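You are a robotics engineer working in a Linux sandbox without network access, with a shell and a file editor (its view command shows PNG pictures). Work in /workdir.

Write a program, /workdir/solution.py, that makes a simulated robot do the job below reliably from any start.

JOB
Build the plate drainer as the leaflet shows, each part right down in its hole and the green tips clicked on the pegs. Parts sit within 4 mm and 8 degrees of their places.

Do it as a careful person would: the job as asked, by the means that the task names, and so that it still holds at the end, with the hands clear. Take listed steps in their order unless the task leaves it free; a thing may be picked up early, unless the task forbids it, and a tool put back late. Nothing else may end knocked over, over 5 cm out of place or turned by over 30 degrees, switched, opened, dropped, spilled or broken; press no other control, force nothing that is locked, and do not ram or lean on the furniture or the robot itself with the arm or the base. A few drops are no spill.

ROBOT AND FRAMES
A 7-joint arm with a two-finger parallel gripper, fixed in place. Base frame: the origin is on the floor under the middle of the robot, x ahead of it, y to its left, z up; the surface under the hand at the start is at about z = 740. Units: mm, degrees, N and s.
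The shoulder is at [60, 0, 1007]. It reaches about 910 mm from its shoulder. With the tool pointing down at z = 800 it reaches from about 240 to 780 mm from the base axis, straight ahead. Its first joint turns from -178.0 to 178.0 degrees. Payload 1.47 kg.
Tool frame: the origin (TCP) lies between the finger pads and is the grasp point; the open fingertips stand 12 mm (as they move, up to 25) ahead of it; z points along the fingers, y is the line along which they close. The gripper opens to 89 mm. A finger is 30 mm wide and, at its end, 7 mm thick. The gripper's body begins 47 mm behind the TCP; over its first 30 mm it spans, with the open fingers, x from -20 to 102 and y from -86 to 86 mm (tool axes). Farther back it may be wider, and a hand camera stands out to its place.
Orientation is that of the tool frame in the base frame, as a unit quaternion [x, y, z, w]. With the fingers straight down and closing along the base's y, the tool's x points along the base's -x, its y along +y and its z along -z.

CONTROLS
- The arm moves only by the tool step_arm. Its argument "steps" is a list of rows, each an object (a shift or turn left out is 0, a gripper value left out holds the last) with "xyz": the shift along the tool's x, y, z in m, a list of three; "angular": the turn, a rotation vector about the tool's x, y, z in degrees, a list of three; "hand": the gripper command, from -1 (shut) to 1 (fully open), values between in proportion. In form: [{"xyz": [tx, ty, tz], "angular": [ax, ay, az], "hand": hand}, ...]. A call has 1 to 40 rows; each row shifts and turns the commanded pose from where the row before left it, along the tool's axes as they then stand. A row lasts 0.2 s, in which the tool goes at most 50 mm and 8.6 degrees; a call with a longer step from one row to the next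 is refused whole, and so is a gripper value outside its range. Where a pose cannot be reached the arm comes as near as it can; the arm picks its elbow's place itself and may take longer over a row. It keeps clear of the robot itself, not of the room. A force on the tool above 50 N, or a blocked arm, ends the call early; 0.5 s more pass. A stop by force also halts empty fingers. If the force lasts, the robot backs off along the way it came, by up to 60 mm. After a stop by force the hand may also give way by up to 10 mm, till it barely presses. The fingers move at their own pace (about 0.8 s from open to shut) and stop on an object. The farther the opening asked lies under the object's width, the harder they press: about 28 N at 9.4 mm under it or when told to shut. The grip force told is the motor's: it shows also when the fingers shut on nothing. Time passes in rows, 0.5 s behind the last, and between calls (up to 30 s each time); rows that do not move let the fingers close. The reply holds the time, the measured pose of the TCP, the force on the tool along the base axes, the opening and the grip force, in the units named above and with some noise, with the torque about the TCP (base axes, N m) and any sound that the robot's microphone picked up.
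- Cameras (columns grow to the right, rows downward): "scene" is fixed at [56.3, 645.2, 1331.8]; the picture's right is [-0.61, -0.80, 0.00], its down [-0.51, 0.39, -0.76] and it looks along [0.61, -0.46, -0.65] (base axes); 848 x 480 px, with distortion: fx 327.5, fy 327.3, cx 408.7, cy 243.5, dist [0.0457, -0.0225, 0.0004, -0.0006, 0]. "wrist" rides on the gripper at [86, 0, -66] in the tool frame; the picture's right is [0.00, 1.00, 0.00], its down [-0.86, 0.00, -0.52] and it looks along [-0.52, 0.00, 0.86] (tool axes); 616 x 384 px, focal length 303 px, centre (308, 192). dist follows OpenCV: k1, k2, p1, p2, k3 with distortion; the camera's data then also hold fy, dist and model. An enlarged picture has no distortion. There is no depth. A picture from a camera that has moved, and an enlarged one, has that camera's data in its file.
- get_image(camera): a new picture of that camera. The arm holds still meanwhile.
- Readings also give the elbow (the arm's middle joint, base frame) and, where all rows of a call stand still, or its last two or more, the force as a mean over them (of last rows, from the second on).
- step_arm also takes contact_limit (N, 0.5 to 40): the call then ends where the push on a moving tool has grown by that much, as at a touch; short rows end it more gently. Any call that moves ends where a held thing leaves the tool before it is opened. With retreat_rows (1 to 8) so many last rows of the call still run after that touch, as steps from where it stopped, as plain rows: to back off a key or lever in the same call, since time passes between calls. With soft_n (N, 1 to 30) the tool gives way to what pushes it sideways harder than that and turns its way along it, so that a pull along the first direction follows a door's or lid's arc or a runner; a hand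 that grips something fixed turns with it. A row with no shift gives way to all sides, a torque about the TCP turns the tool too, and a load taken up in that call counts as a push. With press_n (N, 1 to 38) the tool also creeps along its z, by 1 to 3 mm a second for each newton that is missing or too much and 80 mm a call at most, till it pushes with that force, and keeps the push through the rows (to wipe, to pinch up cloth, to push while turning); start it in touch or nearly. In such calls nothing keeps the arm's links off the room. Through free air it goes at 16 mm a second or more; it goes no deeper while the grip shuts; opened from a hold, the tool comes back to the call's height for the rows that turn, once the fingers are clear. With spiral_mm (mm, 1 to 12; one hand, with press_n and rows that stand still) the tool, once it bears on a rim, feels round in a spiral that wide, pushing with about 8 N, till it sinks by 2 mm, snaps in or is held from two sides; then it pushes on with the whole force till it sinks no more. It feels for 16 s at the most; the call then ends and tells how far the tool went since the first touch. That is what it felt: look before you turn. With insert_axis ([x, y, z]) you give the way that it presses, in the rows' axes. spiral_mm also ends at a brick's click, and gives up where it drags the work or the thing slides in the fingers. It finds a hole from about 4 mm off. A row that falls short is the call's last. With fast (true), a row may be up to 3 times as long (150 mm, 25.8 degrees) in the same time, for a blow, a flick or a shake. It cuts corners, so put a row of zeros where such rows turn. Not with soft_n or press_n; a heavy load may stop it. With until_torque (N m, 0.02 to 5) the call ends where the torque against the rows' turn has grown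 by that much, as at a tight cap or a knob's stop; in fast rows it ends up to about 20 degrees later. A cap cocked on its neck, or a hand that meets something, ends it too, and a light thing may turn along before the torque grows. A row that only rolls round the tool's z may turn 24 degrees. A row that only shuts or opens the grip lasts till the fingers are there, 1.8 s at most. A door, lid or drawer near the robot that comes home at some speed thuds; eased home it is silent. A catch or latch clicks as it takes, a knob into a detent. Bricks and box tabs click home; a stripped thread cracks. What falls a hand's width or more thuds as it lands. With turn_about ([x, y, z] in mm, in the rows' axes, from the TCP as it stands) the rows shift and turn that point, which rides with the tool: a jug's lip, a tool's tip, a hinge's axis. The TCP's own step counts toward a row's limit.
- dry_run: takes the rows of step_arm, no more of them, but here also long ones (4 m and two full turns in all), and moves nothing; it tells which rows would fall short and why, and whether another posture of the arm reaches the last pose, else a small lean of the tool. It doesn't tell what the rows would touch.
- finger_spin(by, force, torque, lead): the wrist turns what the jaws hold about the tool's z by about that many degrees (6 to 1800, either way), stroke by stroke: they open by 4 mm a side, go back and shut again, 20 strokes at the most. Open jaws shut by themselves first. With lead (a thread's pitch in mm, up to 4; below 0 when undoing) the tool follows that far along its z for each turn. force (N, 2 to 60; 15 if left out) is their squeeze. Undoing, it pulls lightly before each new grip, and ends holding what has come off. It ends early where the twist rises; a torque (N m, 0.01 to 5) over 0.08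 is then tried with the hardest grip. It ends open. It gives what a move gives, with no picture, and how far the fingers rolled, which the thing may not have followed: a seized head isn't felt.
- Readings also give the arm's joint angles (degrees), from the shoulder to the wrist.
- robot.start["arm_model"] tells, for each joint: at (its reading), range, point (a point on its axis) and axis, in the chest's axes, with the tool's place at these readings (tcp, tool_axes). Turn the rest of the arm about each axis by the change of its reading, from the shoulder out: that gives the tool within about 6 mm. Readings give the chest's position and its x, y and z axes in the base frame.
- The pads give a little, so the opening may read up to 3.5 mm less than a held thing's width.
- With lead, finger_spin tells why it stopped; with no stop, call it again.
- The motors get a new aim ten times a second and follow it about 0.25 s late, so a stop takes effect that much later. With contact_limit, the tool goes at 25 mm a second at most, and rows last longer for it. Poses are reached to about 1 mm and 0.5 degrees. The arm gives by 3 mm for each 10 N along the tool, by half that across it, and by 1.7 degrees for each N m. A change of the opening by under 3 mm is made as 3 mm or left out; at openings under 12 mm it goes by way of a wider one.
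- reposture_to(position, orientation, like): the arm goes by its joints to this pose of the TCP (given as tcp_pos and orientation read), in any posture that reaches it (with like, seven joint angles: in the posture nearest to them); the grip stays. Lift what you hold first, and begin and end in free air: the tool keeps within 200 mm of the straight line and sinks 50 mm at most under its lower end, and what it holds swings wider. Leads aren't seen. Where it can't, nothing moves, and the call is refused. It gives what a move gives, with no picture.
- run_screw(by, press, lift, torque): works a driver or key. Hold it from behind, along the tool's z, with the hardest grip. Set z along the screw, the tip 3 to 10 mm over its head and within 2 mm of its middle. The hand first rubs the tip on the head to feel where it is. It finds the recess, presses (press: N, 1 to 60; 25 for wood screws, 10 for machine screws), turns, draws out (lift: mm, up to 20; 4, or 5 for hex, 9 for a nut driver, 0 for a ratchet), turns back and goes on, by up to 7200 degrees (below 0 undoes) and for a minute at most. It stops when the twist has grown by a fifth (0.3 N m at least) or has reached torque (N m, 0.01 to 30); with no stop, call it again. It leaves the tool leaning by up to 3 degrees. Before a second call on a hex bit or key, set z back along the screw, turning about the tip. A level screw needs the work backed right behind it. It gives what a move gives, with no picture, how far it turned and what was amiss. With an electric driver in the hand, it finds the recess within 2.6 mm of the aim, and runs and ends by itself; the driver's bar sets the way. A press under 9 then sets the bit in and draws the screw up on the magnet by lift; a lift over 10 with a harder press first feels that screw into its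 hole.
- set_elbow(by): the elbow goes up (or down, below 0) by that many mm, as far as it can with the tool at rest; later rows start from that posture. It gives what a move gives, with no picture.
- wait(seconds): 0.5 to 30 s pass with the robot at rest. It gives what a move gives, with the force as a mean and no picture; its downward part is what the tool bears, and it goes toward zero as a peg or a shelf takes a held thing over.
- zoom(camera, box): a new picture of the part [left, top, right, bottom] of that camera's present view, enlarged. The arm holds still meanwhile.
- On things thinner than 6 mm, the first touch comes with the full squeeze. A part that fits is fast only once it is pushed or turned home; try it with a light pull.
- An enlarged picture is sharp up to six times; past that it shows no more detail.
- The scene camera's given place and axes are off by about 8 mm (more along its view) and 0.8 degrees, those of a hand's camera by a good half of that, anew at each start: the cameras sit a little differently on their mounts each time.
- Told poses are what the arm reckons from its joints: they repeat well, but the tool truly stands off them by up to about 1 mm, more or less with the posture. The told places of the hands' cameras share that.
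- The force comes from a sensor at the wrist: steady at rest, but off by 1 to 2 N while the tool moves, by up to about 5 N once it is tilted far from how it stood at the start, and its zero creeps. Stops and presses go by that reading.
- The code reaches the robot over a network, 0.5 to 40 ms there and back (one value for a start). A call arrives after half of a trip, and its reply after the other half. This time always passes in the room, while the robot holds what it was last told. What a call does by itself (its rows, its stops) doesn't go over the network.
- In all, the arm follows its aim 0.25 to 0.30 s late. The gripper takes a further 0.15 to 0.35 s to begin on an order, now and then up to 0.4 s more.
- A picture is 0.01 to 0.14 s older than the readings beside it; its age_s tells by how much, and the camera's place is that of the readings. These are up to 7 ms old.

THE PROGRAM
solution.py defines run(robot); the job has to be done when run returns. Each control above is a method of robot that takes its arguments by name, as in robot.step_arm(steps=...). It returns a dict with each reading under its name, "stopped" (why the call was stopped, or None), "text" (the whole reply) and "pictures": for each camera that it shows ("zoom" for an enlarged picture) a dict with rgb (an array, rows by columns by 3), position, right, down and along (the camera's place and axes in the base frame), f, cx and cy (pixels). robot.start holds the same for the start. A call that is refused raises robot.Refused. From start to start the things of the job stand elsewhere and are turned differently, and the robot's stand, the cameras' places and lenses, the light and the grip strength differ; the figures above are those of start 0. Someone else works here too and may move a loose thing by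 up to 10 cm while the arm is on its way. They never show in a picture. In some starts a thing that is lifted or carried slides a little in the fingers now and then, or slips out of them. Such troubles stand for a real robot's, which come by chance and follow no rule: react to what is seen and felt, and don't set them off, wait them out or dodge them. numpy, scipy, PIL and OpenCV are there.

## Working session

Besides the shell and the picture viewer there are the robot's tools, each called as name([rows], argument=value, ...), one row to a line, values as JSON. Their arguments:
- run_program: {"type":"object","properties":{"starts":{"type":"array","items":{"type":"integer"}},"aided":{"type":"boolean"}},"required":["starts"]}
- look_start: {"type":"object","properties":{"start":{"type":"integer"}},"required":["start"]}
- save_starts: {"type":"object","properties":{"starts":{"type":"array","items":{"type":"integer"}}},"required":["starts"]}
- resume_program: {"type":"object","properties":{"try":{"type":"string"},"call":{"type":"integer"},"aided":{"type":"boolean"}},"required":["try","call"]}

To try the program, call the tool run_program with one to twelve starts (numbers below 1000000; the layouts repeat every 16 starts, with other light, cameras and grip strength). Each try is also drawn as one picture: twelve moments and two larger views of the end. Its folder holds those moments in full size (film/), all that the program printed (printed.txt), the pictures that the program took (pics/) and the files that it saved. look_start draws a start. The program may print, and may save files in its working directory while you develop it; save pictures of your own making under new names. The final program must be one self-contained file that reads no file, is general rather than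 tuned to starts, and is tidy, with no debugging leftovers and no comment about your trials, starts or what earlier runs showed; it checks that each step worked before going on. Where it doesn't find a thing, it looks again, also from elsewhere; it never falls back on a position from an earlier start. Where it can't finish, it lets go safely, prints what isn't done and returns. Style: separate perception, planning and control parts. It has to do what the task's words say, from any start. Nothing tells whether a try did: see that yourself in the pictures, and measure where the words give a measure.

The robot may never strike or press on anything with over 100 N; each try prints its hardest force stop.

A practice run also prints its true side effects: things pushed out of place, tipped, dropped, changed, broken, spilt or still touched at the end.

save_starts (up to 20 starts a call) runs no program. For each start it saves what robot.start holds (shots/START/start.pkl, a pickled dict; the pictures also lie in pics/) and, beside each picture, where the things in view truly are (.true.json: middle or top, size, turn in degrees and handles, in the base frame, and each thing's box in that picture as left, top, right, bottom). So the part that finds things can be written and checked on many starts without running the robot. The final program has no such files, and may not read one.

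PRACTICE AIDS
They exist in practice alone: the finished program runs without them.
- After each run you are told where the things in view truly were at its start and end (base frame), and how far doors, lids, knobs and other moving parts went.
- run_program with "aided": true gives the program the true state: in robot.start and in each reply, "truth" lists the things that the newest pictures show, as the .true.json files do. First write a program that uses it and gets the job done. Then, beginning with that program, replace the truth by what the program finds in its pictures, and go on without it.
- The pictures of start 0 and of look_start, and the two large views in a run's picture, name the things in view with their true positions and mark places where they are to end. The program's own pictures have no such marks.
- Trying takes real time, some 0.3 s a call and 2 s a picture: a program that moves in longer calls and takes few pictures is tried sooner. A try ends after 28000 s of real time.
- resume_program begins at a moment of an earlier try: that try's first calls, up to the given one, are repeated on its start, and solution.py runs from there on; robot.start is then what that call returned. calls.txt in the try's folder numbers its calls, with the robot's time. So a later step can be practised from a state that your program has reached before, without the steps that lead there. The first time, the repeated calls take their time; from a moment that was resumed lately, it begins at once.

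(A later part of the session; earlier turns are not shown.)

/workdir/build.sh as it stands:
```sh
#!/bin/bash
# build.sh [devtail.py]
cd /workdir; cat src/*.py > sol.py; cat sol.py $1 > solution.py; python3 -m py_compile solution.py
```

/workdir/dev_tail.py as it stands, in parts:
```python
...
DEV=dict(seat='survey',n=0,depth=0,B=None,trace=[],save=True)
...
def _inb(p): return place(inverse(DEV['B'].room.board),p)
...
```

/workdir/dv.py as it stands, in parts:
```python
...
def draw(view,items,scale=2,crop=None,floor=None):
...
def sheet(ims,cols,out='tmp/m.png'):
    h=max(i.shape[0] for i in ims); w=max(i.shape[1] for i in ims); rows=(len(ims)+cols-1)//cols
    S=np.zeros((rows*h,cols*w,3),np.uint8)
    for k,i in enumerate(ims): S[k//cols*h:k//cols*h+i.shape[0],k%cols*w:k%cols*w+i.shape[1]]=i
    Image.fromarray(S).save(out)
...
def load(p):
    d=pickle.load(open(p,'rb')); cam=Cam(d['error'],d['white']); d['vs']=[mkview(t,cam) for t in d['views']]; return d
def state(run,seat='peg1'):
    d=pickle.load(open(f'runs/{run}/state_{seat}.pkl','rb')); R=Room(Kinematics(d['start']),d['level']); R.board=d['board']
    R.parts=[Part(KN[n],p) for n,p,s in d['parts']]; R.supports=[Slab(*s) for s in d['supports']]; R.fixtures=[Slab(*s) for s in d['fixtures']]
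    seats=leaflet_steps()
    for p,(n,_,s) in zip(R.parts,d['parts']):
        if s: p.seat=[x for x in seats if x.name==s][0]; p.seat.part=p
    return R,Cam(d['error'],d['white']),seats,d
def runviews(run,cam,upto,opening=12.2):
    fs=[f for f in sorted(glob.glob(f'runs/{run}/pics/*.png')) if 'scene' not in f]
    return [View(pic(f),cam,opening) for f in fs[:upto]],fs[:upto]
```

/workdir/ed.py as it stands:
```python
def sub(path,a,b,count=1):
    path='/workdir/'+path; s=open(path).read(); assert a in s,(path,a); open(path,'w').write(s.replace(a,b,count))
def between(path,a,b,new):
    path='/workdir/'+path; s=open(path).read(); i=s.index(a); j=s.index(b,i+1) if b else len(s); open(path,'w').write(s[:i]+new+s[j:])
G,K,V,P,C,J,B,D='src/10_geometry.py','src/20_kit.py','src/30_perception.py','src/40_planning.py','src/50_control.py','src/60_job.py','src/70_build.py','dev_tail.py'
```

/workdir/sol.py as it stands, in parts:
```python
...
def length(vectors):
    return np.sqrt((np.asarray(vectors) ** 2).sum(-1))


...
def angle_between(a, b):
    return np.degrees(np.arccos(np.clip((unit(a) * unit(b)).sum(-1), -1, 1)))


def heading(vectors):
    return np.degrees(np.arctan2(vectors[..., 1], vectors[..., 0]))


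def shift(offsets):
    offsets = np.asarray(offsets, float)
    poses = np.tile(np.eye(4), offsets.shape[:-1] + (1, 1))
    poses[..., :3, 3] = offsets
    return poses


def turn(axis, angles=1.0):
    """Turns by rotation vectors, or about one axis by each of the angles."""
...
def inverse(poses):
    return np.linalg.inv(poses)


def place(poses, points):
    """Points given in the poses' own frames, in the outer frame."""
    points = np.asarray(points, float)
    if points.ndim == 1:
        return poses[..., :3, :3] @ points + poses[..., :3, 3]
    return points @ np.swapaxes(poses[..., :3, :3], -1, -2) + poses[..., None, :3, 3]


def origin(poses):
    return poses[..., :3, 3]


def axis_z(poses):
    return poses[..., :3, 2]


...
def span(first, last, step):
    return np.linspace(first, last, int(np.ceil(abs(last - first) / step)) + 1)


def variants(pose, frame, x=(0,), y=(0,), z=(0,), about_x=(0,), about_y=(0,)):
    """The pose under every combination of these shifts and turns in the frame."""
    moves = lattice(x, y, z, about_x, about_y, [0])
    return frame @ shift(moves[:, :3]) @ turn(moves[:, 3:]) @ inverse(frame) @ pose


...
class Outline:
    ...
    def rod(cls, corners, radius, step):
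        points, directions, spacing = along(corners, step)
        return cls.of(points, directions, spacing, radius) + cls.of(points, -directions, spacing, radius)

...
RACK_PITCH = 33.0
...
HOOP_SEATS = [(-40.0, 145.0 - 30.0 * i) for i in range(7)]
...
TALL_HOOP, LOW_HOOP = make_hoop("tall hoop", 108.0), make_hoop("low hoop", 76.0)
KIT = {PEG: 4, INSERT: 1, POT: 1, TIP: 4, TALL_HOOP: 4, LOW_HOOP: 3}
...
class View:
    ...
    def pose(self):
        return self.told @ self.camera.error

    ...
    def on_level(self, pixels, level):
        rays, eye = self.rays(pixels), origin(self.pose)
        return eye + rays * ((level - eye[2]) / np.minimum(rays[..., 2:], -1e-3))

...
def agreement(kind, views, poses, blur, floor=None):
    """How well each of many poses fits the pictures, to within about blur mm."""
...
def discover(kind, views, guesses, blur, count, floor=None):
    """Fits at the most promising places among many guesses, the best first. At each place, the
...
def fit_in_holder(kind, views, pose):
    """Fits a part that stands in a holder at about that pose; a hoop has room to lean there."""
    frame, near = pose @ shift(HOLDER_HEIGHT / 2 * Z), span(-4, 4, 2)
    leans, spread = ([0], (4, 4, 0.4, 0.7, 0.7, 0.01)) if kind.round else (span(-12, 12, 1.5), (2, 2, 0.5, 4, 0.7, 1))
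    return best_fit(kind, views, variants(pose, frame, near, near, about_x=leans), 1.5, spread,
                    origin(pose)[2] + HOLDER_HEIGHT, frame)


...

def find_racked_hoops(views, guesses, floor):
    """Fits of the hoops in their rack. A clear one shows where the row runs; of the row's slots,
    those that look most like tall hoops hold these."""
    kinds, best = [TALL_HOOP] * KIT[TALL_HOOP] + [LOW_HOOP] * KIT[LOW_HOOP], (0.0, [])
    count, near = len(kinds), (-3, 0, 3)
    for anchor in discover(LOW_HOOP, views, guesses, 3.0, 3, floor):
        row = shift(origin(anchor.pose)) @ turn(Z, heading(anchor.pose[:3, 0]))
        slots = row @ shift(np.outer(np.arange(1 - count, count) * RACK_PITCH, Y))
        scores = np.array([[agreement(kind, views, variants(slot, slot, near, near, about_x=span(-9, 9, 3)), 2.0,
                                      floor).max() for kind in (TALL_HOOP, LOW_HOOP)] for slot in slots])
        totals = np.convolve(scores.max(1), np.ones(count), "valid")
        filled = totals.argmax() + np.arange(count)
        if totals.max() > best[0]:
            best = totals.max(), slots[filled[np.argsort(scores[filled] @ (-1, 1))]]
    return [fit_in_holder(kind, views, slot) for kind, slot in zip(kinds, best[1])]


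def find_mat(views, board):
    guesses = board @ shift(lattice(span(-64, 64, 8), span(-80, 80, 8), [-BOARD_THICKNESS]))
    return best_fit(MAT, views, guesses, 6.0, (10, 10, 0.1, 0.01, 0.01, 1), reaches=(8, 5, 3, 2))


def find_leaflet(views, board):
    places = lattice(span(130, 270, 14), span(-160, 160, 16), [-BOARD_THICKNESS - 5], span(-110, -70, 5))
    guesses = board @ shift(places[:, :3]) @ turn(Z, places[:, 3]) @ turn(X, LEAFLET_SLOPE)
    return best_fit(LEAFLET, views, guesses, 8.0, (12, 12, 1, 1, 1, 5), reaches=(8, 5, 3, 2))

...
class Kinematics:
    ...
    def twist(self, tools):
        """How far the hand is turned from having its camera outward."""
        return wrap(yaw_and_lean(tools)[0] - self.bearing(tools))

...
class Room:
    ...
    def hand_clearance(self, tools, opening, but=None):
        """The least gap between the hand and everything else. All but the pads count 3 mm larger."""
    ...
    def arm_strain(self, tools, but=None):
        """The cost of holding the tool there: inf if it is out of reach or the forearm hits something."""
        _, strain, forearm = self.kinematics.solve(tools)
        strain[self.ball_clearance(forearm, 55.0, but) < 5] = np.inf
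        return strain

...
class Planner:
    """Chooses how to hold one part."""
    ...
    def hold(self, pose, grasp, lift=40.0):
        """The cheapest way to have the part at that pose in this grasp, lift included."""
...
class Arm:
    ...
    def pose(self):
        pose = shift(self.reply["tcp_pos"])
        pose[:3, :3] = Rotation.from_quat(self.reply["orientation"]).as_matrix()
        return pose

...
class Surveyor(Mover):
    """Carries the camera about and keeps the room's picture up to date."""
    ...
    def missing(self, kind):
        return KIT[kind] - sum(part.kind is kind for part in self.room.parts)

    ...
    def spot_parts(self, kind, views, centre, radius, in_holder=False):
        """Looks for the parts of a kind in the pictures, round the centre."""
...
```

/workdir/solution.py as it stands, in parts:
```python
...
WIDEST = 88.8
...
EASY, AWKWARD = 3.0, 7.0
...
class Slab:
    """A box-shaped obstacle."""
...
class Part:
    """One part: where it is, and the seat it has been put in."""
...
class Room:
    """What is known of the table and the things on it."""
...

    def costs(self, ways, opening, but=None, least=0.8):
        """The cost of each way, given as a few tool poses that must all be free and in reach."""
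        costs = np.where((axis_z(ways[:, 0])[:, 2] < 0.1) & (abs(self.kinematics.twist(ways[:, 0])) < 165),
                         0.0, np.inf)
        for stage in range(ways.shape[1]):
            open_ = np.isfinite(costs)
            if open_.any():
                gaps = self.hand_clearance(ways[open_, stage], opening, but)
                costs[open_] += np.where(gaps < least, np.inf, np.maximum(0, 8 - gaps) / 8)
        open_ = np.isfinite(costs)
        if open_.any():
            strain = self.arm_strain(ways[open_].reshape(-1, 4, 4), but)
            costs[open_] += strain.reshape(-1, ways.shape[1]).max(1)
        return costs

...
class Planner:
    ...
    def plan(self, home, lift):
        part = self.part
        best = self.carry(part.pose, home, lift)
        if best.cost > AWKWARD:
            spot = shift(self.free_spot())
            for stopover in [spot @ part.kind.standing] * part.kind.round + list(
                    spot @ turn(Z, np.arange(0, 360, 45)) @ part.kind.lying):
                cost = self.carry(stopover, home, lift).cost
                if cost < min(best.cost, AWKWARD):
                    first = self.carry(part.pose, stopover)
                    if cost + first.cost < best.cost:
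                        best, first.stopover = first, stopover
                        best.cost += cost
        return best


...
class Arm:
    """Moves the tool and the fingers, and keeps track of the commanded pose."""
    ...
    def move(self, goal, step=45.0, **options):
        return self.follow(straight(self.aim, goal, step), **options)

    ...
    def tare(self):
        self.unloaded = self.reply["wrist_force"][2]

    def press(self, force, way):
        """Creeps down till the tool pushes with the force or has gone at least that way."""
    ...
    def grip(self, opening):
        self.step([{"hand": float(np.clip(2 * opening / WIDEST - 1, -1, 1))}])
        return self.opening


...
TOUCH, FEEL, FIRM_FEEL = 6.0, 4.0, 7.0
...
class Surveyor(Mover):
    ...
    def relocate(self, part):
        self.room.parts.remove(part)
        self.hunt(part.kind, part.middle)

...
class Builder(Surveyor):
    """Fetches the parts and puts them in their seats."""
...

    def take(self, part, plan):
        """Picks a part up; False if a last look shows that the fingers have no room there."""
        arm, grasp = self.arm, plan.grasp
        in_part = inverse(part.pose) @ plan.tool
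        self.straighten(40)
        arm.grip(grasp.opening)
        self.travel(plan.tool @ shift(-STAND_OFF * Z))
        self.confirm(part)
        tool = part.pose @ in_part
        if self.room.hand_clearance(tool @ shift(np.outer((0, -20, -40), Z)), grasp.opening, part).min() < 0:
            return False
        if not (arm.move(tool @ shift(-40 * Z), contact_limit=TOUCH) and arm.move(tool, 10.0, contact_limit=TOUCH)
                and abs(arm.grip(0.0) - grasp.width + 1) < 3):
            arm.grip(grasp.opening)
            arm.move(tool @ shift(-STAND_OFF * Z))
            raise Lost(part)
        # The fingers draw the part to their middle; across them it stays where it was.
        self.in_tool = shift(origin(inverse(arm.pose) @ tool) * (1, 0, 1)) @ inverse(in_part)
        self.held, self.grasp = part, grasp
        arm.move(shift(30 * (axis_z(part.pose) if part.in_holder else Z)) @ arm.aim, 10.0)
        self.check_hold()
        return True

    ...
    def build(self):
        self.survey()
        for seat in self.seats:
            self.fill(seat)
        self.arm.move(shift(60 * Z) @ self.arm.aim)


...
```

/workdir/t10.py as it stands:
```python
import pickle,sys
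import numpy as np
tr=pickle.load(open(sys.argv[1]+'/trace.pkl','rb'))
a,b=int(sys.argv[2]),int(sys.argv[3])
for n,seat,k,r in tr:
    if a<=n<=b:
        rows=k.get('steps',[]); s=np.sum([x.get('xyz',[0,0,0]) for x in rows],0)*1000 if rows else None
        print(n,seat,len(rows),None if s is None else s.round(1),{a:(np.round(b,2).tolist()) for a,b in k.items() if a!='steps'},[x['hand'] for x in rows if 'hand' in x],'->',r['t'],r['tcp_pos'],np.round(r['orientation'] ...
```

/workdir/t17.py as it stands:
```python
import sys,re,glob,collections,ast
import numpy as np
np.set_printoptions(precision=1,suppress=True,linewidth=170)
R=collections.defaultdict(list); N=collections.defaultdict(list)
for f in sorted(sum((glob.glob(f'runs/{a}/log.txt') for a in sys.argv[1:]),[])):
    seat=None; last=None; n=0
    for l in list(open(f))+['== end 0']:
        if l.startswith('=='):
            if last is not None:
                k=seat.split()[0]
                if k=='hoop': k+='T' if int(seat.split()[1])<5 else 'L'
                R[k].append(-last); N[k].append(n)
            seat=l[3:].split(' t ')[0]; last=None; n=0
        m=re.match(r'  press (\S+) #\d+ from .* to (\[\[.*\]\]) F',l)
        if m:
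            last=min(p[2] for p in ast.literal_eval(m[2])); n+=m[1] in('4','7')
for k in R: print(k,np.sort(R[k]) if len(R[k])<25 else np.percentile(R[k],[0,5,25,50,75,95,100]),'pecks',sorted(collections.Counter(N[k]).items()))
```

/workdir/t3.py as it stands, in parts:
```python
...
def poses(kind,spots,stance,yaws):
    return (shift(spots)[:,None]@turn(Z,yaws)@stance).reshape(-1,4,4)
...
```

View /workdir/tmp/m.png

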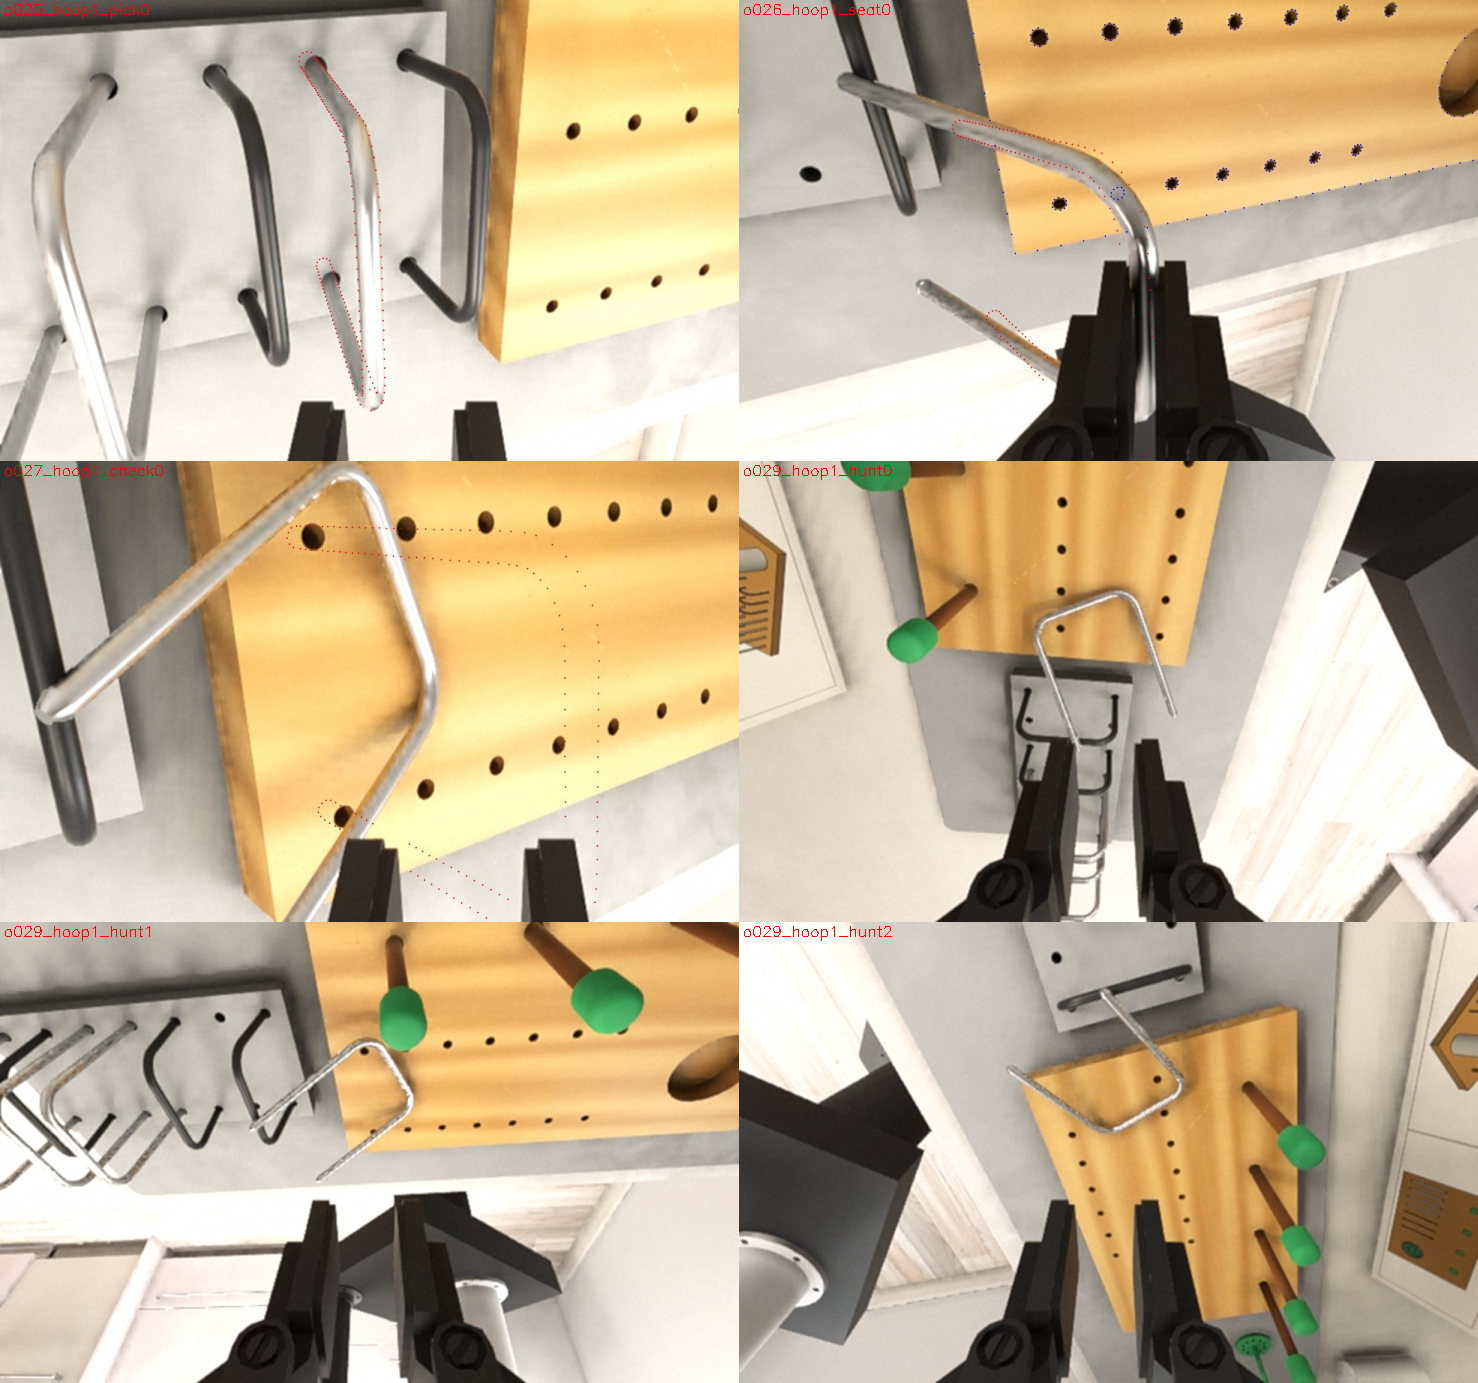

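```bash
cd /workdir
cat t15.py; cat > t18.py <<'E'
from dv import *
import sol
R,cam,seats,d=state('018_start3','peg1')
vs,fs=runviews('018_start3',cam,14)
S=Surveyor.__new__(Surveyor); S.room=R; R.parts=[p for p in R.parts if p.kind.round]
views=vs[8:11]; print(fs[8:11])
f0=sol.find_racked_hoops
def f(*a):
    r=f0(*a); print([(x.kind.name,round(x.quality,2),x.views,place(inverse(R.board),origin(x.pose)).round(),round(angle_between(axis_z(x.pose),Z))) for x in r])
    sheet([draw(v,[(x.kind,x.pose,(255,0,0)) for x in r],2) for v in views],2); return r
sol.find_racked_hoops=f
for views in (vs[8:11],vs[11:14]):
    S.spot_parts(LOW_HOOP,views,place(R.board,(-10,310,0)),170,True); print(S.missing(LOW_HOOP),S.missing(TALL_HOOP))
    R.parts=[p for p in R.parts if p.kind.round]
E
python3 t18.py; head -c 1500 runs/018_start3/calls.txt | cut -c1-60 | head -5
```

```text
from dv import *
def rackviews(run):
    R,cam,seats,d=state(run); vs,fs=runviews(run,cam,20)
    return R,[v for v in vs if length(place(inverse(R.board),v.on_level(np.array([308.,144]),776.))[:2]-(-10,310))<30]
sets=[rackviews(r) for r in('016_start8','016_start9','016_start10','016_start0')]
for st in (1,2,3,4,5,6,7):
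    Bd,cam,vs=survey(f'runs/008_start{st}/survey.pkl'); R=state('016_start8')[0]; R.board=Bd; R.table_level=Bd[2,3]-36; sets.append((R,vs[8:11]))
for R,views in sets:
    c=place(R.board,(-10,310,0)); floor=R.table_level+26
    spots=c*(1,1,0)+lattice(span(-170,170,6),span(-170,170,6),[R.table_level+10]); spots=spots[length((spots-c)[:,:2])<170]
    t=time.time()
    g=resting_poses(LOW_HOOP,views,spots,np.eye(4),heading(R.board[:3,0])+np.array([0,90]))
    fits=sorted(find_racked_hoops(views,g,floor),key=lambda f:place(inverse(R.board),origin(f.pose))[1])
    print('%.0fs'%(time.time()-t),' '.join('%s%.2f/%d(%d,%d|%.0f)'%(f.kind.name[0],f.quality,f.views,*place(inverse(R.board),origin(f.pose))[:2],np.degrees(axis_z(inverse(R.board)@f.pose)[1])) for f in fits))
['runs/018_start3/pics/021_wrist.png', 'runs/018_start3/pics/023_wrist.png', 'runs/018_start3/pics/026_wrist.png']
[('tall hoop', np.float64(0.5), 1, array([ 20., 279., -26.]), 9), ('tall hoop', np.float64(0.38), 1, array([-17., 281., -26.]), 17), ('tall hoop', np.float64(0.29), 1, array([-118.,  279.,  -26.]), 11), ('tall hoop', np.float64(0.64), 1, array([-53., 281., -26.]), 0), ('low hoop', np.float64(0.96), 1, array([ 50., 286., -26.]), 7), ('low hoop', np.float64(0.4), 1, array([-152.,  280.,  -26.]), 0), ('low hoop', np.float64(0.44), 1, array([-79., 284., -26.]), 11)]
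3 4
[('tall hoop', np.float64(0.63), 2, array([ -4., 240., -36.]), 2), ('tall hoop', np.float64(0.61), 2, array([ -4., 307., -36.]), 4), ('tall hoop', np.float64(0.61), 2, array([ -4., 342., -36.]), 3), ('tall hoop', np.float64(0.57), 2, array([ -2., 411., -37.]), 3), ('low hoop', np.float64(0.52), 2, array([ -4., 442., -37.]), 4), ('low hoop', np.float64(0.76), 2, array([ -4., 375., -37.]), 0), ('low hoop', np.float64(0.74), 2, array([ -4., 274., -36.]), 0)]
1 0
1 1.8 s step_arm
2 9.0 s step_arm
3 9.0 s get_image
4 10.2 s step_arm
5 10.2 s get_image
```

```bash
cd /workdir && cat > t18.py <<'E'
from dv import *
import sol
R,cam,seats,d=state('018_start3','peg1')
vs,fs=runviews('018_start3',cam,26)
for v,f in zip(vs,fs): print(f[-13:],place(inverse(R.board),v.on_level(np.array([308.,144]),776.))[:2].round(),end='; ')
S=Surveyor.__new__(Surveyor); S.room=R; R.parts=[p for p in R.parts if p.kind.round]
views=[v for v in vs if length(place(inverse(R.board),v.on_level(np.array([308.,144]),776.))[:2]-(-10,310))<30]
f0=sol.find_racked_hoops
def f(*a):
    r=f0(*a); print([(x.kind.name,round(x.quality,2),x.views,place(inverse(R.board),origin(x.pose)).round(),round(angle_between(axis_z(x.pose),Z))) for x in r])
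    sheet([draw(v,[(x.kind,x.pose,(255,0,0)) for x in r],2,(place(R.board,(-10,310,0)),350)) for v in views],3); return r
sol.find_racked_hoops=f
S.spot_parts(LOW_HOOP,views,place(R.board,(-10,310,0)),170,True); print(S.missing(LOW_HOOP),S.missing(TALL_HOOP))
E
python3 t18.py
```

```text
000_wrist.png [-268. -303.]; 004_wrist.png [-26. -79.]; 006_wrist.png [1. 1.]; 008_wrist.png [-0.  1.]; 011_wrist.png [-10.   1.]; 013_wrist.png [-5. -3.]; 016_wrist.png [-5. -5.]; 018_wrist.png [ -11. -320.]; 021_wrist.png [  -9. -319.]; 023_wrist.png [  -6. -321.]; 026_wrist.png [ -9. 311.]; 028_wrist.png [-11. 309.]; 031_wrist.png [ -7. 307.]; 034_wrist.png [ 200. -380.]; 036_wrist.png [ 200. -382.]; 039_wrist.png [ 203. -382.]; 041_wrist.png [-58.   0.]; 044_wrist.png [-63.   0.]; 046_wrist.png [-61.  -4.]; 049_wrist.png [199. 380.]; 051_wrist.png [203. 379.]; 054_wrist.png [204. 382.]; 057_wrist.png [   7. -562.]; 059_wrist.png [   2. -558.]; 062_wrist.png [  -0. -564.]; 065_wrist.png [  9. 556.]; [('tall hoop', np.float64(0.72), 3, array([-10., 310., -26.]), 4), ('tall hoop', np.float64(0.79), 3, array([-10., 245., -26.]), 4), ('tall hoop', np.float64(0.67), 3, array([-10., 343., -26.]), 4), ('tall hoop', np.float64(0.65), 3, array([-10., 409., -26.]), 5), ('low hoop', np.float64(0.43), 2, array([ -7., 440., -26.]), 2), ('low hoop', np.float64(0.7), 3, array([-10., 377., -27.]), 0), ('low hoop', np.float64(0.79), 3, array([-10., 277., -26.]), 1)]
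1 0
```

View /workdir/tmp/m.png

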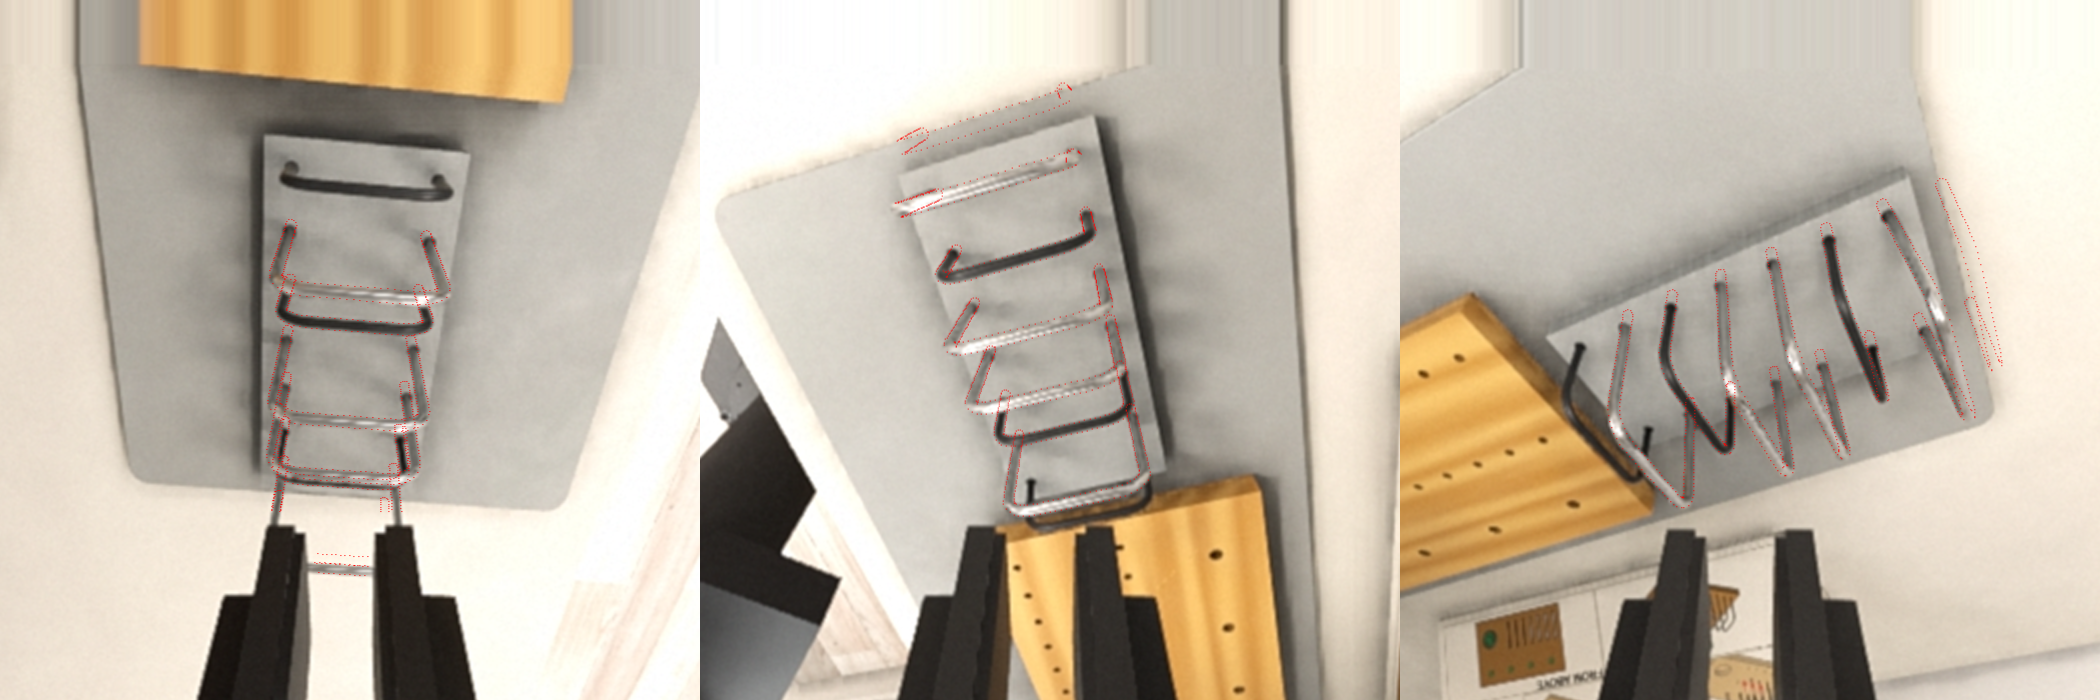

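```bash
cd /workdir && python3 - <<'E'
from ed import *
between(V,'def find_racked_hoops','def find_mat','''def find_racked_hoops(views, guesses, floor):
    """Fits of the hoops in their rack. A clear one shows where the row runs; of the row's slots,
    those that look most like tall hoops hold these."""
    kinds, near = (TALL_HOOP, LOW_HOOP), (-3, 0, 3)
    count, rows = KIT[TALL_HOOP] + KIT[LOW_HOOP], []

    def run_totals(scores):
        return np.convolve(np.max(scores, 1), np.ones(count), "valid")

    def promise(slots):
        return run_totals([[agreement(kind, views, variants(slot, slot, near, near, about_x=span(-9, 9, 3)), 2.0,
                                      floor).max() for kind in kinds] for slot in slots]).max()

    for anchor in discover(LOW_HOOP, views, guesses, 3.0, 3, floor):
        row = shift(origin(anchor.pose)) @ turn(Z, heading(anchor.pose[:3, 0]))
        rows.append(row @ shift(np.outer(np.arange(1 - count, count) * RACK_PITCH, Y)))
    if not rows:
        return []
    fits = [[fit_in_holder(kind, views, slot) for kind in kinds] for slot in max(rows, key=promise)]
    scores = np.array([[fit.quality * (fit.views >= 2) for fit in pair] for pair in fits])
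    filled = run_totals(scores).argmax() + np.arange(count)
    tall_first = filled[np.argsort(scores[filled] @ (-1, 1))]
    return [fits[slot][rank >= KIT[TALL_HOOP]] for rank, slot in enumerate(tall_first)]


''')
E
./build.sh dev_tail.py; sed -i "s/sets=\[rackviews(r) for r in(.*$/sets=[rackviews(r) for r in ['016_start8','016_start9','016_start10','016_start0']+[os.path.basename(x) for x in sorted(glob.glob('runs\/01[78]_*'))]]/; s/for R,views in sets:/for R,views in sets:\n    views=views[:3]/" t15.py; python3 t15.py
cat > t19.py <<'E'
from dv import *
R,cam,seats,d=state('018_start15','hoop7')
f=sorted(glob.glob('runs/018_start15/*hoop7_hunt.pkl'))[-1]; h=load(f); pose=h['items'][0][1]
part=[p for p in R.parts if p.kind is LOW_HOOP and p.seat is None][0]; part.pose=pose
print(pose,R.table_level)
for g in LOW_HOOP.grasps:
    if g.rod[2]:
        T=pose@g.pose; print(g.cost,round(angle_between(axis_z(T),-Z)),R.hand_clearance(T[None],g.opening,part),R.arm_strain(T[None],part),end=' | ')
E
python3 t19.py; python3 -c "import cv2;print(cv2.__version__, cv2.createLineSegmentDetector)"
```

```text
3s l0.81/3(-9,211|1) t0.74/3(-8,243|5) l0.85/3(-9,276|1) t0.70/3(-8,310|4) t0.66/3(-8,343|4) l0.76/3(-9,376|1) t0.71/3(-9,408|4)
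3s l0.80/3(-11,211|0) t0.70/3(-11,243|5) l0.71/3(-11,277|0) t0.60/3(-11,310|4) t0.63/3(-11,342|5) l0.69/3(-11,376|1) t0.72/3(-11,408|5)
3s l0.82/3(-12,212|-1) t0.75/3(-12,244|4) l0.77/3(-12,278|0) t0.69/3(-11,310|4) t0.64/3(-12,343|4) l0.76/3(-12,376|0) t0.62/3(-12,413|2)
3s l0.81/3(-9,212|-0) t0.72/3(-9,244|4) l0.78/3(-9,277|0) t0.67/3(-9,310|4) t0.65/3(-9,343|5) l0.74/3(-10,378|-1) t0.74/3(-9,410|4)
3s l0.79/3(-10,212|0) t0.66/3(-11,246|2) l0.80/3(-11,280|-3) t0.63/3(-10,310|4) t0.66/3(-10,343|4) l0.70/3(-11,377|-0) t0.65/3(-11,411|3)
3s l0.76/3(-8,212|-0) t0.72/3(-8,244|4) l0.79/3(-9,279|-1) t0.71/3(-8,311|4) t0.69/3(-8,343|4) l0.79/3(-9,378|-1) t0.75/3(-8,410|4)
3s l0.83/3(-10,211|-0) t0.73/3(-11,244|4) l0.88/3(-11,278|-0) t0.75/3(-11,310|4) t0.68/3(-10,343|4) l0.83/3(-10,376|1) t0.80/3(-10,409|4)
3s l0.81/3(-9,213|-1) t0.67/3(-9,244|4) l0.75/3(-10,279|-1) t0.68/3(-9,310|4) t0.60/3(-9,343|5) l0.73/3(-10,379|-1) t0.68/3(-10,409|4)
3s l0.83/3(-11,213|-1) t0.73/3(-11,245|3) l0.77/3(-11,279|-1) t0.61/3(-11,313|3) t0.64/3(-10,344|4) l0.74/3(-11,377|-1) t0.73/3(-11,410|4)
3s l0.74/3(-10,211|0) t0.76/3(-10,244|3) l0.91/3(-10,277|-0) t0.78/3(-10,310|4) t0.72/3(-10,343|4) l0.81/3(-10,376|-0) t0.72/3(-10,411|2)
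3s l0.83/3(-11,211|0) t0.72/3(-11,244|4) l0.74/3(-11,277|0) t0.62/3(-11,311|3) t0.62/3(-10,343|4) l0.72/3(-11,376|0) t0.73/3(-11,408|4)
3s l0.75/3(-10,211|0) t0.79/3(-10,244|4) l0.79/3(-10,276|1) t0.72/3(-10,309|4) t0.68/3(-10,342|4) l0.70/3(-10,376|0) t0.65/3(-10,408|5)
3s l0.82/3(-9,211|0) t0.75/3(-9,244|4) l0.82/3(-9,277|-0) t0.67/3(-9,310|4) t0.68/3(-8,343|4) l0.77/3(-10,377|-1) t0.69/3(-9,409|3)
3s l0.85/3(-9,212|0) t0.73/3(-9,244|4) l0.85/3(-9,278|-0) t0.69/3(-9,310|4) t0.76/3(-9,343|3) l0.77/3(-9,376|0) t0.78/3(-9,411|3)
3s l0.85/3(-9,211|1) t0.71/3(-9,244|4) l0.82/3(-8,277|0) t0.73/3(-9,310|4) t0.75/3(-8,343|4) l0.76/3(-9,376|1) t0.74/3(-9,410|4)
3s l0.68/3(-8,211|-0) t0.71/3(-10,246|3) l0.76/3(-10,280|-2) t0.73/3(-9,311|3) t0.70/3(-9,343|4) l0.77/3(-9,376|0) t0.72/3(-8,407|5)
3s l0.80/3(-10,213|-0) t0.74/3(-10,246|3) l0.78/3(-10,279|-1) t0.71/3(-10,314|2) t0.65/3(-10,345|4) l0.63/3(-10,381|-3) t0.74/3(-10,409|4)
3s l0.76/3(-10,211|-0) t0.72/3(-10,244|4) l0.77/3(-10,277|-0) t0.67/3(-10,313|2) t0.67/3(-10,343|4) l0.71/3(-10,376|0) t0.76/3(-10,408|5)
3s l0.82/3(-10,211|0) t0.70/3(-9,245|3) l0.76/3(-10,277|0) t0.70/3(-9,310|4) t0.67/3(-9,343|4) l0.74/3(-10,377|0) t0.73/3(-10,410|4)
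3s l0.87/3(-9,211|0) t0.72/3(-9,245|4) l0.83/3(-9,278|-0) t0.71/3(-9,310|4) t0.72/3(-9,343|4) l0.76/3(-9,376|0) t0.73/3(-9,410|4)
3s l0.85/3(-9,212|-0) t0.74/3(-9,244|4) l0.82/3(-9,278|-0) t0.69/3(-9,310|4) t0.65/3(-8,343|4) l0.77/3(-9,376|0) t0.73/3(-8,409|4)
3s l0.67/3(-7,212|-1) t0.66/3(-10,246|3) l0.56/2(-9,276|1) t0.65/3(-10,312|2) t0.62/3(-9,341|4) l0.61/2(-10,376|0) t0.62/3(-9,410|2)
3s l0.84/3(-9,211|-0) t0.77/3(-9,245|4) l0.89/3(-10,278|-0) t0.77/3(-10,311|3) t0.78/3(-9,343|4) l0.76/3(-10,376|0) t0.81/3(-9,409|4)
[[  0.05   0.01   1.   -93.73]
 [  1.     0.01  -0.05 668.21]
 [ -0.01   1.    -0.01 745.08]
 [  0.     0.     0.     1.  ]] 740.9555505643658
4.5 46 [1.41] [0.59] | 4.5 46 [-19.36] [0.] | 4.5 46 [0.91] [0.77] | 4.5 46 [-19.87] [0.68] | 5.0 31 [1.37] [0.08] | 5.0 31 [-2.47] [0.] | 5.0 31 [0.86] [0.32] | 5.0 31 [0.86] [0.31] | 5.5 16 [1.32] [0.] | 5.5 16 [1.32] [0.] | 5.5 16 [0.82] [0.48] | 5.5 16 [0.82] [0.48] | 6.0 1 [1.19] [0.] | 6.0 1 [1.19] [0.] | 6.0 1 [0.68] [1.22] | 6.0 1 [0.68] [1.21] | 6.5 14 [1.41] [0.] | 6.5 14 [1.41] [0.21] | 6.5 14 [0.9] [inf] | 6.5 14 [0.9] [inf] | 7.0 29 [1.4] [0.] | 7.0 29 [1.4] [0.57] | 7.0 29 [0.89] [inf] | 7.0 29 [0.89] [inf] | 7.5 44 [-16.68] [0.46] | 7.5 44 [1.41] [1.16] | 7.5 44 [-17.18] [inf] | 7.5 44 [0.9] [inf] | 8.0 59 [-46.2] [inf] | 8.0 59 [1.43] [inf] | 8.0 59 [-46.71] [inf] | 8.0 59 [0.92] [inf] | 4.12.0 <built-in function createLineSegmentDetector>
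```

```bash
cd /workdir && cat > t19.py <<'E'
from dv import *
R,cam,seats,d=state('018_start15','hoop7')
f=sorted(glob.glob('runs/018_start15/*hoop7_hunt.pkl'))[-1]; h=load(f); pose=h['items'][0][1]
part=[p for p in R.parts if p.kind is LOW_HOOP and p.seat is None][0]; part.pose=pose
home=shift(place(R.board,(*HOOP_SEATS[6],-18.5)))@turn(Z,heading(R.board[:3,0]))
P=Planner(R,part)
for g in LOW_HOOP.grasps:
    if g.rod[2]:
        T=home@LOW_HOOP.spins@g.pose; print(g.cost,origin(g.pose).round(),g.pose[:3,0].round(1),'pick %.1f'%P.hold(pose,g).cost,'goal %.1f'%P.hold(home,g,42.5).cost,R.hand_clearance(T,g.opening,part),R.arm_strain(T,part),R.kinematics.twist(T))
E
python3 t19.py | head -14
```

```text
4.5 [-40.  26.  53.] [ 0.   0.7 -0.7] pick 1.4 goal inf [-27.    -8.78] [0. 0.] [ 85.38 -87.21]
4.5 [-40.  26.  53.] [-0.  -0.7  0.7] pick inf goal inf [-27.    -8.78] [1.5  1.26] [-94.62  92.79]
4.5 [40. 26. 53.] [ 0.   0.7 -0.7] pick 1.8 goal inf [-26.98   0.23] [0. 0.] [ 86.18 -86.62]
4.5 [40. 26. 53.] [-0.  -0.7  0.7] pick inf goal 1.7 [-26.98   6.16] [1.27 1.49] [-93.82  93.38]
5.0 [-40.  27.  47.] [ 0.   0.5 -0.9] pick 0.9 goal inf [-32.98 -10.17] [0. 0.] [ 85.24 -87.09]
5.0 [-40.  27.  47.] [-0.  -0.5  0.9] pick inf goal inf [-32.98  -6.09] [1.8  1.54] [-94.76  92.91]
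5.0 [40. 27. 47.] [ 0.   0.5 -0.9] pick 1.3 goal inf [-33.05 -10.17] [0. 0.] [ 86.07 -86.48]
5.0 [40. 27. 47.] [-0.  -0.5  0.9] pick 1.3 goal 2.5 [-33.05   2.7 ] [1.54 1.8 ] [-93.93  93.52]
5.5 [-40.  26.  42.] [ 0.   0.3 -1. ] pick 0.8 goal inf [-38.27 -36.7 ] [0. 0.] [ 85.4  -87.23]
5.5 [-40.  26.  42.] [-0.  -0.3  1. ] pick 0.8 goal inf [-38.27  -6.02] [2.   1.72] [-94.6   92.77]
5.5 [40. 26. 42.] [ 0.   0.3 -1. ] pick 1.5 goal inf [-38.08 -36.7 ] [0. 0.] [ 86.2  -86.64]
5.5 [40. 26. 42.] [-0.  -0.3  1. ] pick 1.5 goal inf [-38.08  -3.31] [1.71 2.01] [-93.8   93.36]
6.0 [-40.  23.  46.] [ 0.  0. -1.] pick 0.9 goal inf [-47.5 -47.5] [0.   0.03] [ 85.86 -87.61]
6.0 [-40.  23.  46.] [-0. -0.  1.] pick 0.9 goal inf [-34.73 -10.49] [2.11 1.83] [-94.14  92.39]
```

```bash
cd /workdir && cat > mkdev.py <<'E'
"""mkdev.py [resume=run:seat[:lost]] [drops=all|hoop,peg..] [seed=N] [upto=seatname] [extra=file] -> solution.py for practice"""
import sys,base64,os,pickle
o=dict(a.split('=') for a in sys.argv[1:])
os.system('./build.sh dev_tail.py')
s='\nOPT=%r\n'%o
if 'resume' in o:
    run,seat,*lost=o['resume'].split(':')
    b=open(f'runs/{run}/state_{seat}.pkl','rb').read(); print('call',pickle.loads(b)['call'])
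    s+='import base64\nST=pickle.loads(base64.b64decode(%r))\n'%base64.b64encode(b)+'''
_init2=Builder.__init__
def _rinit(s,robot):
    st=dict(ST['start']); st.update(robot.set_elbow(by=0.1) if 'tcp_pos' not in robot.start else robot.start); st['pictures']=robot.get_image(camera='wrist')['pictures']; st['arm_model']=ST['start']['arm_model']; robot.start=st
    _init2(s,robot); R=s.room; KN={k.name:k for k in KIT}
    R.board,R.table_level=ST['board'],ST['level']; R.parts=[Part(KN[n],p) for n,p,_ in ST['parts']]
    R.supports=[Slab(*x) for x in ST['supports']]; R.fixtures=[Slab(*x) for x in ST['fixtures']]
    s.camera.error,s.camera.white=ST['error'],ST['white']
    for p,(n,_,name) in zip(R.parts,ST['parts']):
        if name: p.seat=[x for x in s.seats if x.name==name][0]; p.seat.part=p
    s.survey=lambda:None
    lost=OPT['resume'].split(':')[2:]
    if lost:
        def survey():
            DEV['seat']='lost'; kind=[x for x in s.seats if x.part is None][0].kind
            p=min([p for p in R.parts if p.kind is kind and p.seat is None],key=lambda p:length((p.middle-origin(s.arm.pose))[:2]) if lost[0]=='near' else length(p.middle-origin(R.board)))
            p.pose=shift((origin(s.arm.pose)-p.middle)*(1,1,0))@p.pose; s.relocate(p)
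        s.survey=survey
Builder.__init__=_rinit
'''
s+='''
_fill=Builder.fill
def _fill2(s,seat):
    if DEV.get('done') or seat.part: return
    if OPT.get('keep'):
        try: _fill(s,seat)
        except Trouble as e:
            print('FAILED',seat.name,e); DEV['failed']=DEV.get('failed',0)+1; DEV['done']=DEV['failed']>=int(OPT['keep'])
    else: _fill(s,seat)
    if seat.name.replace(' ','')==OPT.get('upto'): DEV['done']=True
Builder.fill=_fill2
'''
if 'drops' in o:
    s+='''
_insert=Builder.insert; _follow=Arm.follow; _legs=Room.route
def _insert2(s,seat):
    DEV.setdefault('rng',np.random.default_rng(int(OPT.get('seed',0))+int(abs(s.room.board[0,3])*1000)))
    if seat.name not in DEV.setdefault('dropped',[]) and (OPT['drops']=='all' or any(seat.name.replace(' ','').startswith(k) for k in OPT['drops'].split(','))):
        DEV['dropped'].append(seat.name); DEV['arm']=DEV['rng'].random()<float(OPT.get('p',1))
    return _insert(s,seat)
def _legs2(s,*a):
    legs=_legs(s,*a)
    if DEV.pop('arm',False) and legs: DEV['left']=int(DEV['rng'].integers(0,sum(map(len,legs))))
    return legs
def _follow2(s,poses,**k):
    if 'left' not in DEV: return _follow(s,poses,**k)
    n=DEV.pop('left')
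    if n>=len(poses): DEV['left']=n-len(poses); return _follow(s,poses,**k)
    step=s.step; B=DEV['B']
    def st(rows,**k):
        rows[max(0,n-2)]['hand']=min(1,2*(B.grasp.width+8)/WIDEST-1); return step(rows,**k)
    s.step=st; _follow(s,poses[:n+1],**k); del s.step
    s.step([{}]*3); s.grip(0.0); print('DROP',DEV['seat'],_inb(origin(s.pose)).round()); return False
Builder.insert=_insert2; Room.route=_legs2; Arm.follow=_follow2
'''
if 'extra' in o: s+=open(o['extra']).read()
open('solution.py','a').write(s)
E
python3 - <<'E'
from ed import *
sub(B,'''        if not (arm.move(tool @ shift(-40 * Z), contact_limit=TOUCH) and arm.move(tool, 10.0, contact_limit=TOUCH)
                and abs(arm.grip(0.0) - grasp.width + 1) < 3):
''','''        if not (self.close_in(tool, part, grasp) and abs(arm.grip(0.0) - grasp.width + 1) < 3):
''')
sub(B,'''    def take(self''','''    def close_in(self, tool, part, grasp):
        """Brings the open fingers round a part; False if they meet something on the way."""
        arm = self.arm
        if not arm.move(tool @ shift(-40 * Z), contact_limit=TOUCH):
            return False
        if grasp.width > 12 or self.room.hand_clearance(shift(-2.5 * Z) @ tool[None], grasp.opening, part)[0] > 0:
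            return arm.move(tool, 10.0, contact_limit=TOUCH)
        # A thin part that lies flat is only gripped well with the fingertips right down on its support.
        arm.tare()
        if not arm.move(shift(3 * Z) @ tool, 10.0, contact_limit=TOUCH):
            return False
        arm.press(2.0, 7.0)
        return True

    def take(self''')
sub(P,'def costs(self, ways, opening, but=None, least=0.8)','def costs(self, ways, opening, but=None, least=0.8)')
sub(P,'''                if cost < min(best.cost, AWKWARD):''','''                if cost < best.cost - AWKWARD / 2:''')
sub(P,'''                gaps = self.hand_clearance(ways[open_, stage], opening, but)
''','''                gaps = self.hand_clearance(shift(1.5 * Z) @ ways[open_, stage], opening, but)
''')
sub(B,'''self.room.hand_clearance(tool @ shift(np.outer((0, -20, -40), Z)), grasp.opening, part).min() < 0:''','''self.room.hand_clearance(shift(2 * Z) @ tool @ shift(np.outer((0, -20, -40), Z)), grasp.opening, part).min() < 0:''')
E
python3 mkdev.py resume=018_start15:hoop7:near upto=hoop7; python3 t10.py runs/018_start15 345 350 | cut -c1-200; python3 t10.py runs/018_start4 119 122 | cut -c1-200; python3 t10.py runs/018_start4 332 334 | cut -c1-200
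```

```text
call 339
345 hoop 7 5 [ 0.  -0.  40.2] {'contact_limit': 6.0} [] -> 536.0 [85.6, 604.6, 838.2] [ 0.909  0.379 -0.069 -0.16 ] [0.1, 0.2, 0.7] [-0.05, -0.01, 0.02] 18.1
346 hoop 7 1 [0 0 0] {} [-1.0] -> 538.1 [85.4, 605.5, 838.2] [ 0.909  0.379 -0.069 -0.159] [0.6, -0.2, 0.7] [-0.05, 0.0, 0.01] 6.1
347 hoop 7 3 [ -0.  -10.3 -28.2] {} [] -> 539.3 [86.1, 605.3, 868.2] [ 0.909  0.379 -0.069 -0.159] [0.4, 0.3, 0.7] [-0.07, 0.04, 0.03] 6.1
348 hoop 7 3 [  -0.5  -41.2 -112.7] {} [] -> 540.6 [86.2, 605.1, 900.2] [ 0.909  0.379 -0.068 -0.161] [0.4, 0.0, 0.8] [-0.04, 0.02, 0.03] 0.0
349 hoop 7 1 [0 0 0] {} [-1.0] -> 541.4 [86.2, 605.2, 900.2] [ 0.909  0.379 -0.069 -0.16 ] [0.5, 0.2, 0.7] [-0.06, 0.04, 0.04] 0.0
350 hoop 7 4 [ 25.1 -23.2 -84.9] {} [] -> 543.0 [101.8, 626.2, 987.8] [ 0.94   0.34  -0.001 -0.001] [0.0, 0.1, -0.3] [-0.03, 0.0, 0.0] 0.0
119 tip 1 1 [0 0 0] {} [-1.0] -> 186.3 [393.2, 96.2, 772.9] [0.921 0.391 0.002 0.   ] [0.4, -0.2, 0.0] [0.0, 0.07, -0.02] 16.3
120 tip 1 4 [ -0.1  -0.  -30. ] {} [] -> 187.6 [393.5, 95.9, 803.1] [ 0.921  0.391 -0.001  0.001] [0.1, -0.1, -0.3] [-0.01, 0.04, -0.01] 16.3
121 tip 1 10 [ 267.2 -321.8 -127.4] {} [] -> 189.4 [372.4, 310.3, 868.5] [ 0.924  0.383 -0.002  0.003] [-0.1, 0.0, -0.4] [-0.02, 0.0, -0.01] 0.0
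122 tip 1 1 [0 0 0] {} [-1.0] -> 190.2 [372.4, 310.4, 868.5] [ 0.924  0.383 -0.001  0.001] [0.2, -0.2, -0.1] [0.01, 0.05, -0.01] 0.0
332 hoop 6 1 [0 0 0] {} [-1.0] -> 504.9 [189.9, 569.0, 838.9] [ 0.911  0.351  0.052 -0.208] [0.3, 0.1, 0.1] [0.0, 0.01, -0.02] 6.1
333 hoop 6 4 [  7.3 -10.3 -27.2] {} [] -> 506.2 [190.0, 569.3, 868.4] [ 0.911  0.351  0.052 -0.208] [0.3, -0.1, 0.2] [-0.03, 0.03, -0.01] 0.0
334 hoop 6 1 [0 0 0] {} [-1.0] -> 506.9 [190.2, 569.5, 868.5] [ 0.911  0.351  0.052 -0.208] [0.1, -0.3, 0.2] [0.0, 0.01, -0.02] 0.0
```

resume_program(try="018_start15", call=349)

```text
start 15: the program ran to its end; ended at 622 s after 41 calls; force stops 0; side effects: none; picture: runs/019_start15/film.png
truly, at the start (base frame, mm): tall plate hoop middle [58.0, 635.0, 804.0], turned -45.0 degrees; tall plate hoop middle [104.0, 589.0, 804.0], turned -45.0 degrees; tall plate hoop middle [128.0, 565.0, 804.0], turned -45.0 degrees; tall plate hoop middle [174.0, 519.0, 804.0], turned -45.0 degrees; low saucer hoop middle [83.0, 610.0, 788.0], turned -45.0 degrees; low saucer hoop middle [153.0, 540.0, 788.0], turned -45.0 degrees; low saucer hoop middle [200.0, 493.0, 788.0], turned -45.0 degrees; glass peg middle [477.0, 152.0, 807.0], turned -45.0 degrees; glass peg middle [517.0, 112.0, 807.0], turned -45.0 degrees; glass peg middle [557.0, 73.0, 807.0], turned -45.0 degrees; glass peg middle [596.0, 33.0, 807.0], turned -45.0 degrees; cutlery pot middle [580.0, 249.0, 797.0], turned 118.0 degrees; pot drain insert middle [712.0, 190.0, 809.0], turned 99.0 degrees; peg tip middle [339.0, 114.0, 761.0], turned 149.0 degrees; peg tip middle [424.0, 64.0, 761.0], turned 30.0 degrees; peg tip middle [479.0, 27.0, 761.0], turned -121.0 degrees
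truly, at the end (base frame, mm): tall plate hoop middle [292.0, 359.0, 812.0], turned -45.0 degrees; tall plate hoop middle [266.0, 384.0, 812.0], turned -45.0 degrees; tall plate hoop middle [246.0, 404.0, 812.0], turned -45.0 degrees; tall plate hoop middle [227.0, 424.0, 812.0], turned -45.0 degrees; low saucer hoop middle [353.0, 296.0, 796.0], turned 135.0 degrees; low saucer hoop middle [332.0, 318.0, 796.0], turned -45.0 degrees; low saucer hoop middle [311.0, 339.0, 796.0], turned 135.0 degrees; glass peg middle [321.0, 483.0, 815.0], turned 104.0 degrees; glass peg middle [377.0, 427.0, 815.0], turned 88.0 degrees; glass peg middle [433.0, 370.0, 815.0], turned -71.0 degrees; glass peg middle [490.0, 314.0, 815.0], turned 19.0 degrees; cutlery pot middle [580.0, 249.0, 797.0], turned 118.0 degrees; pot drain insert middle [712.0, 190.0, 809.0], turned 99.0 degrees; peg tip middle [321.0, 483.0, 872.0], turned -161.0 degrees; peg tip middle [377.0, 427.0, 872.0], turned 135.0 degrees; peg tip middle [433.0, 370.0, 872.0], turned 3.0 degrees
 hoop 7 {'relocate': 1, 'press 4 ': 1, 'check q': 2}
cpu 13 calls 41
```

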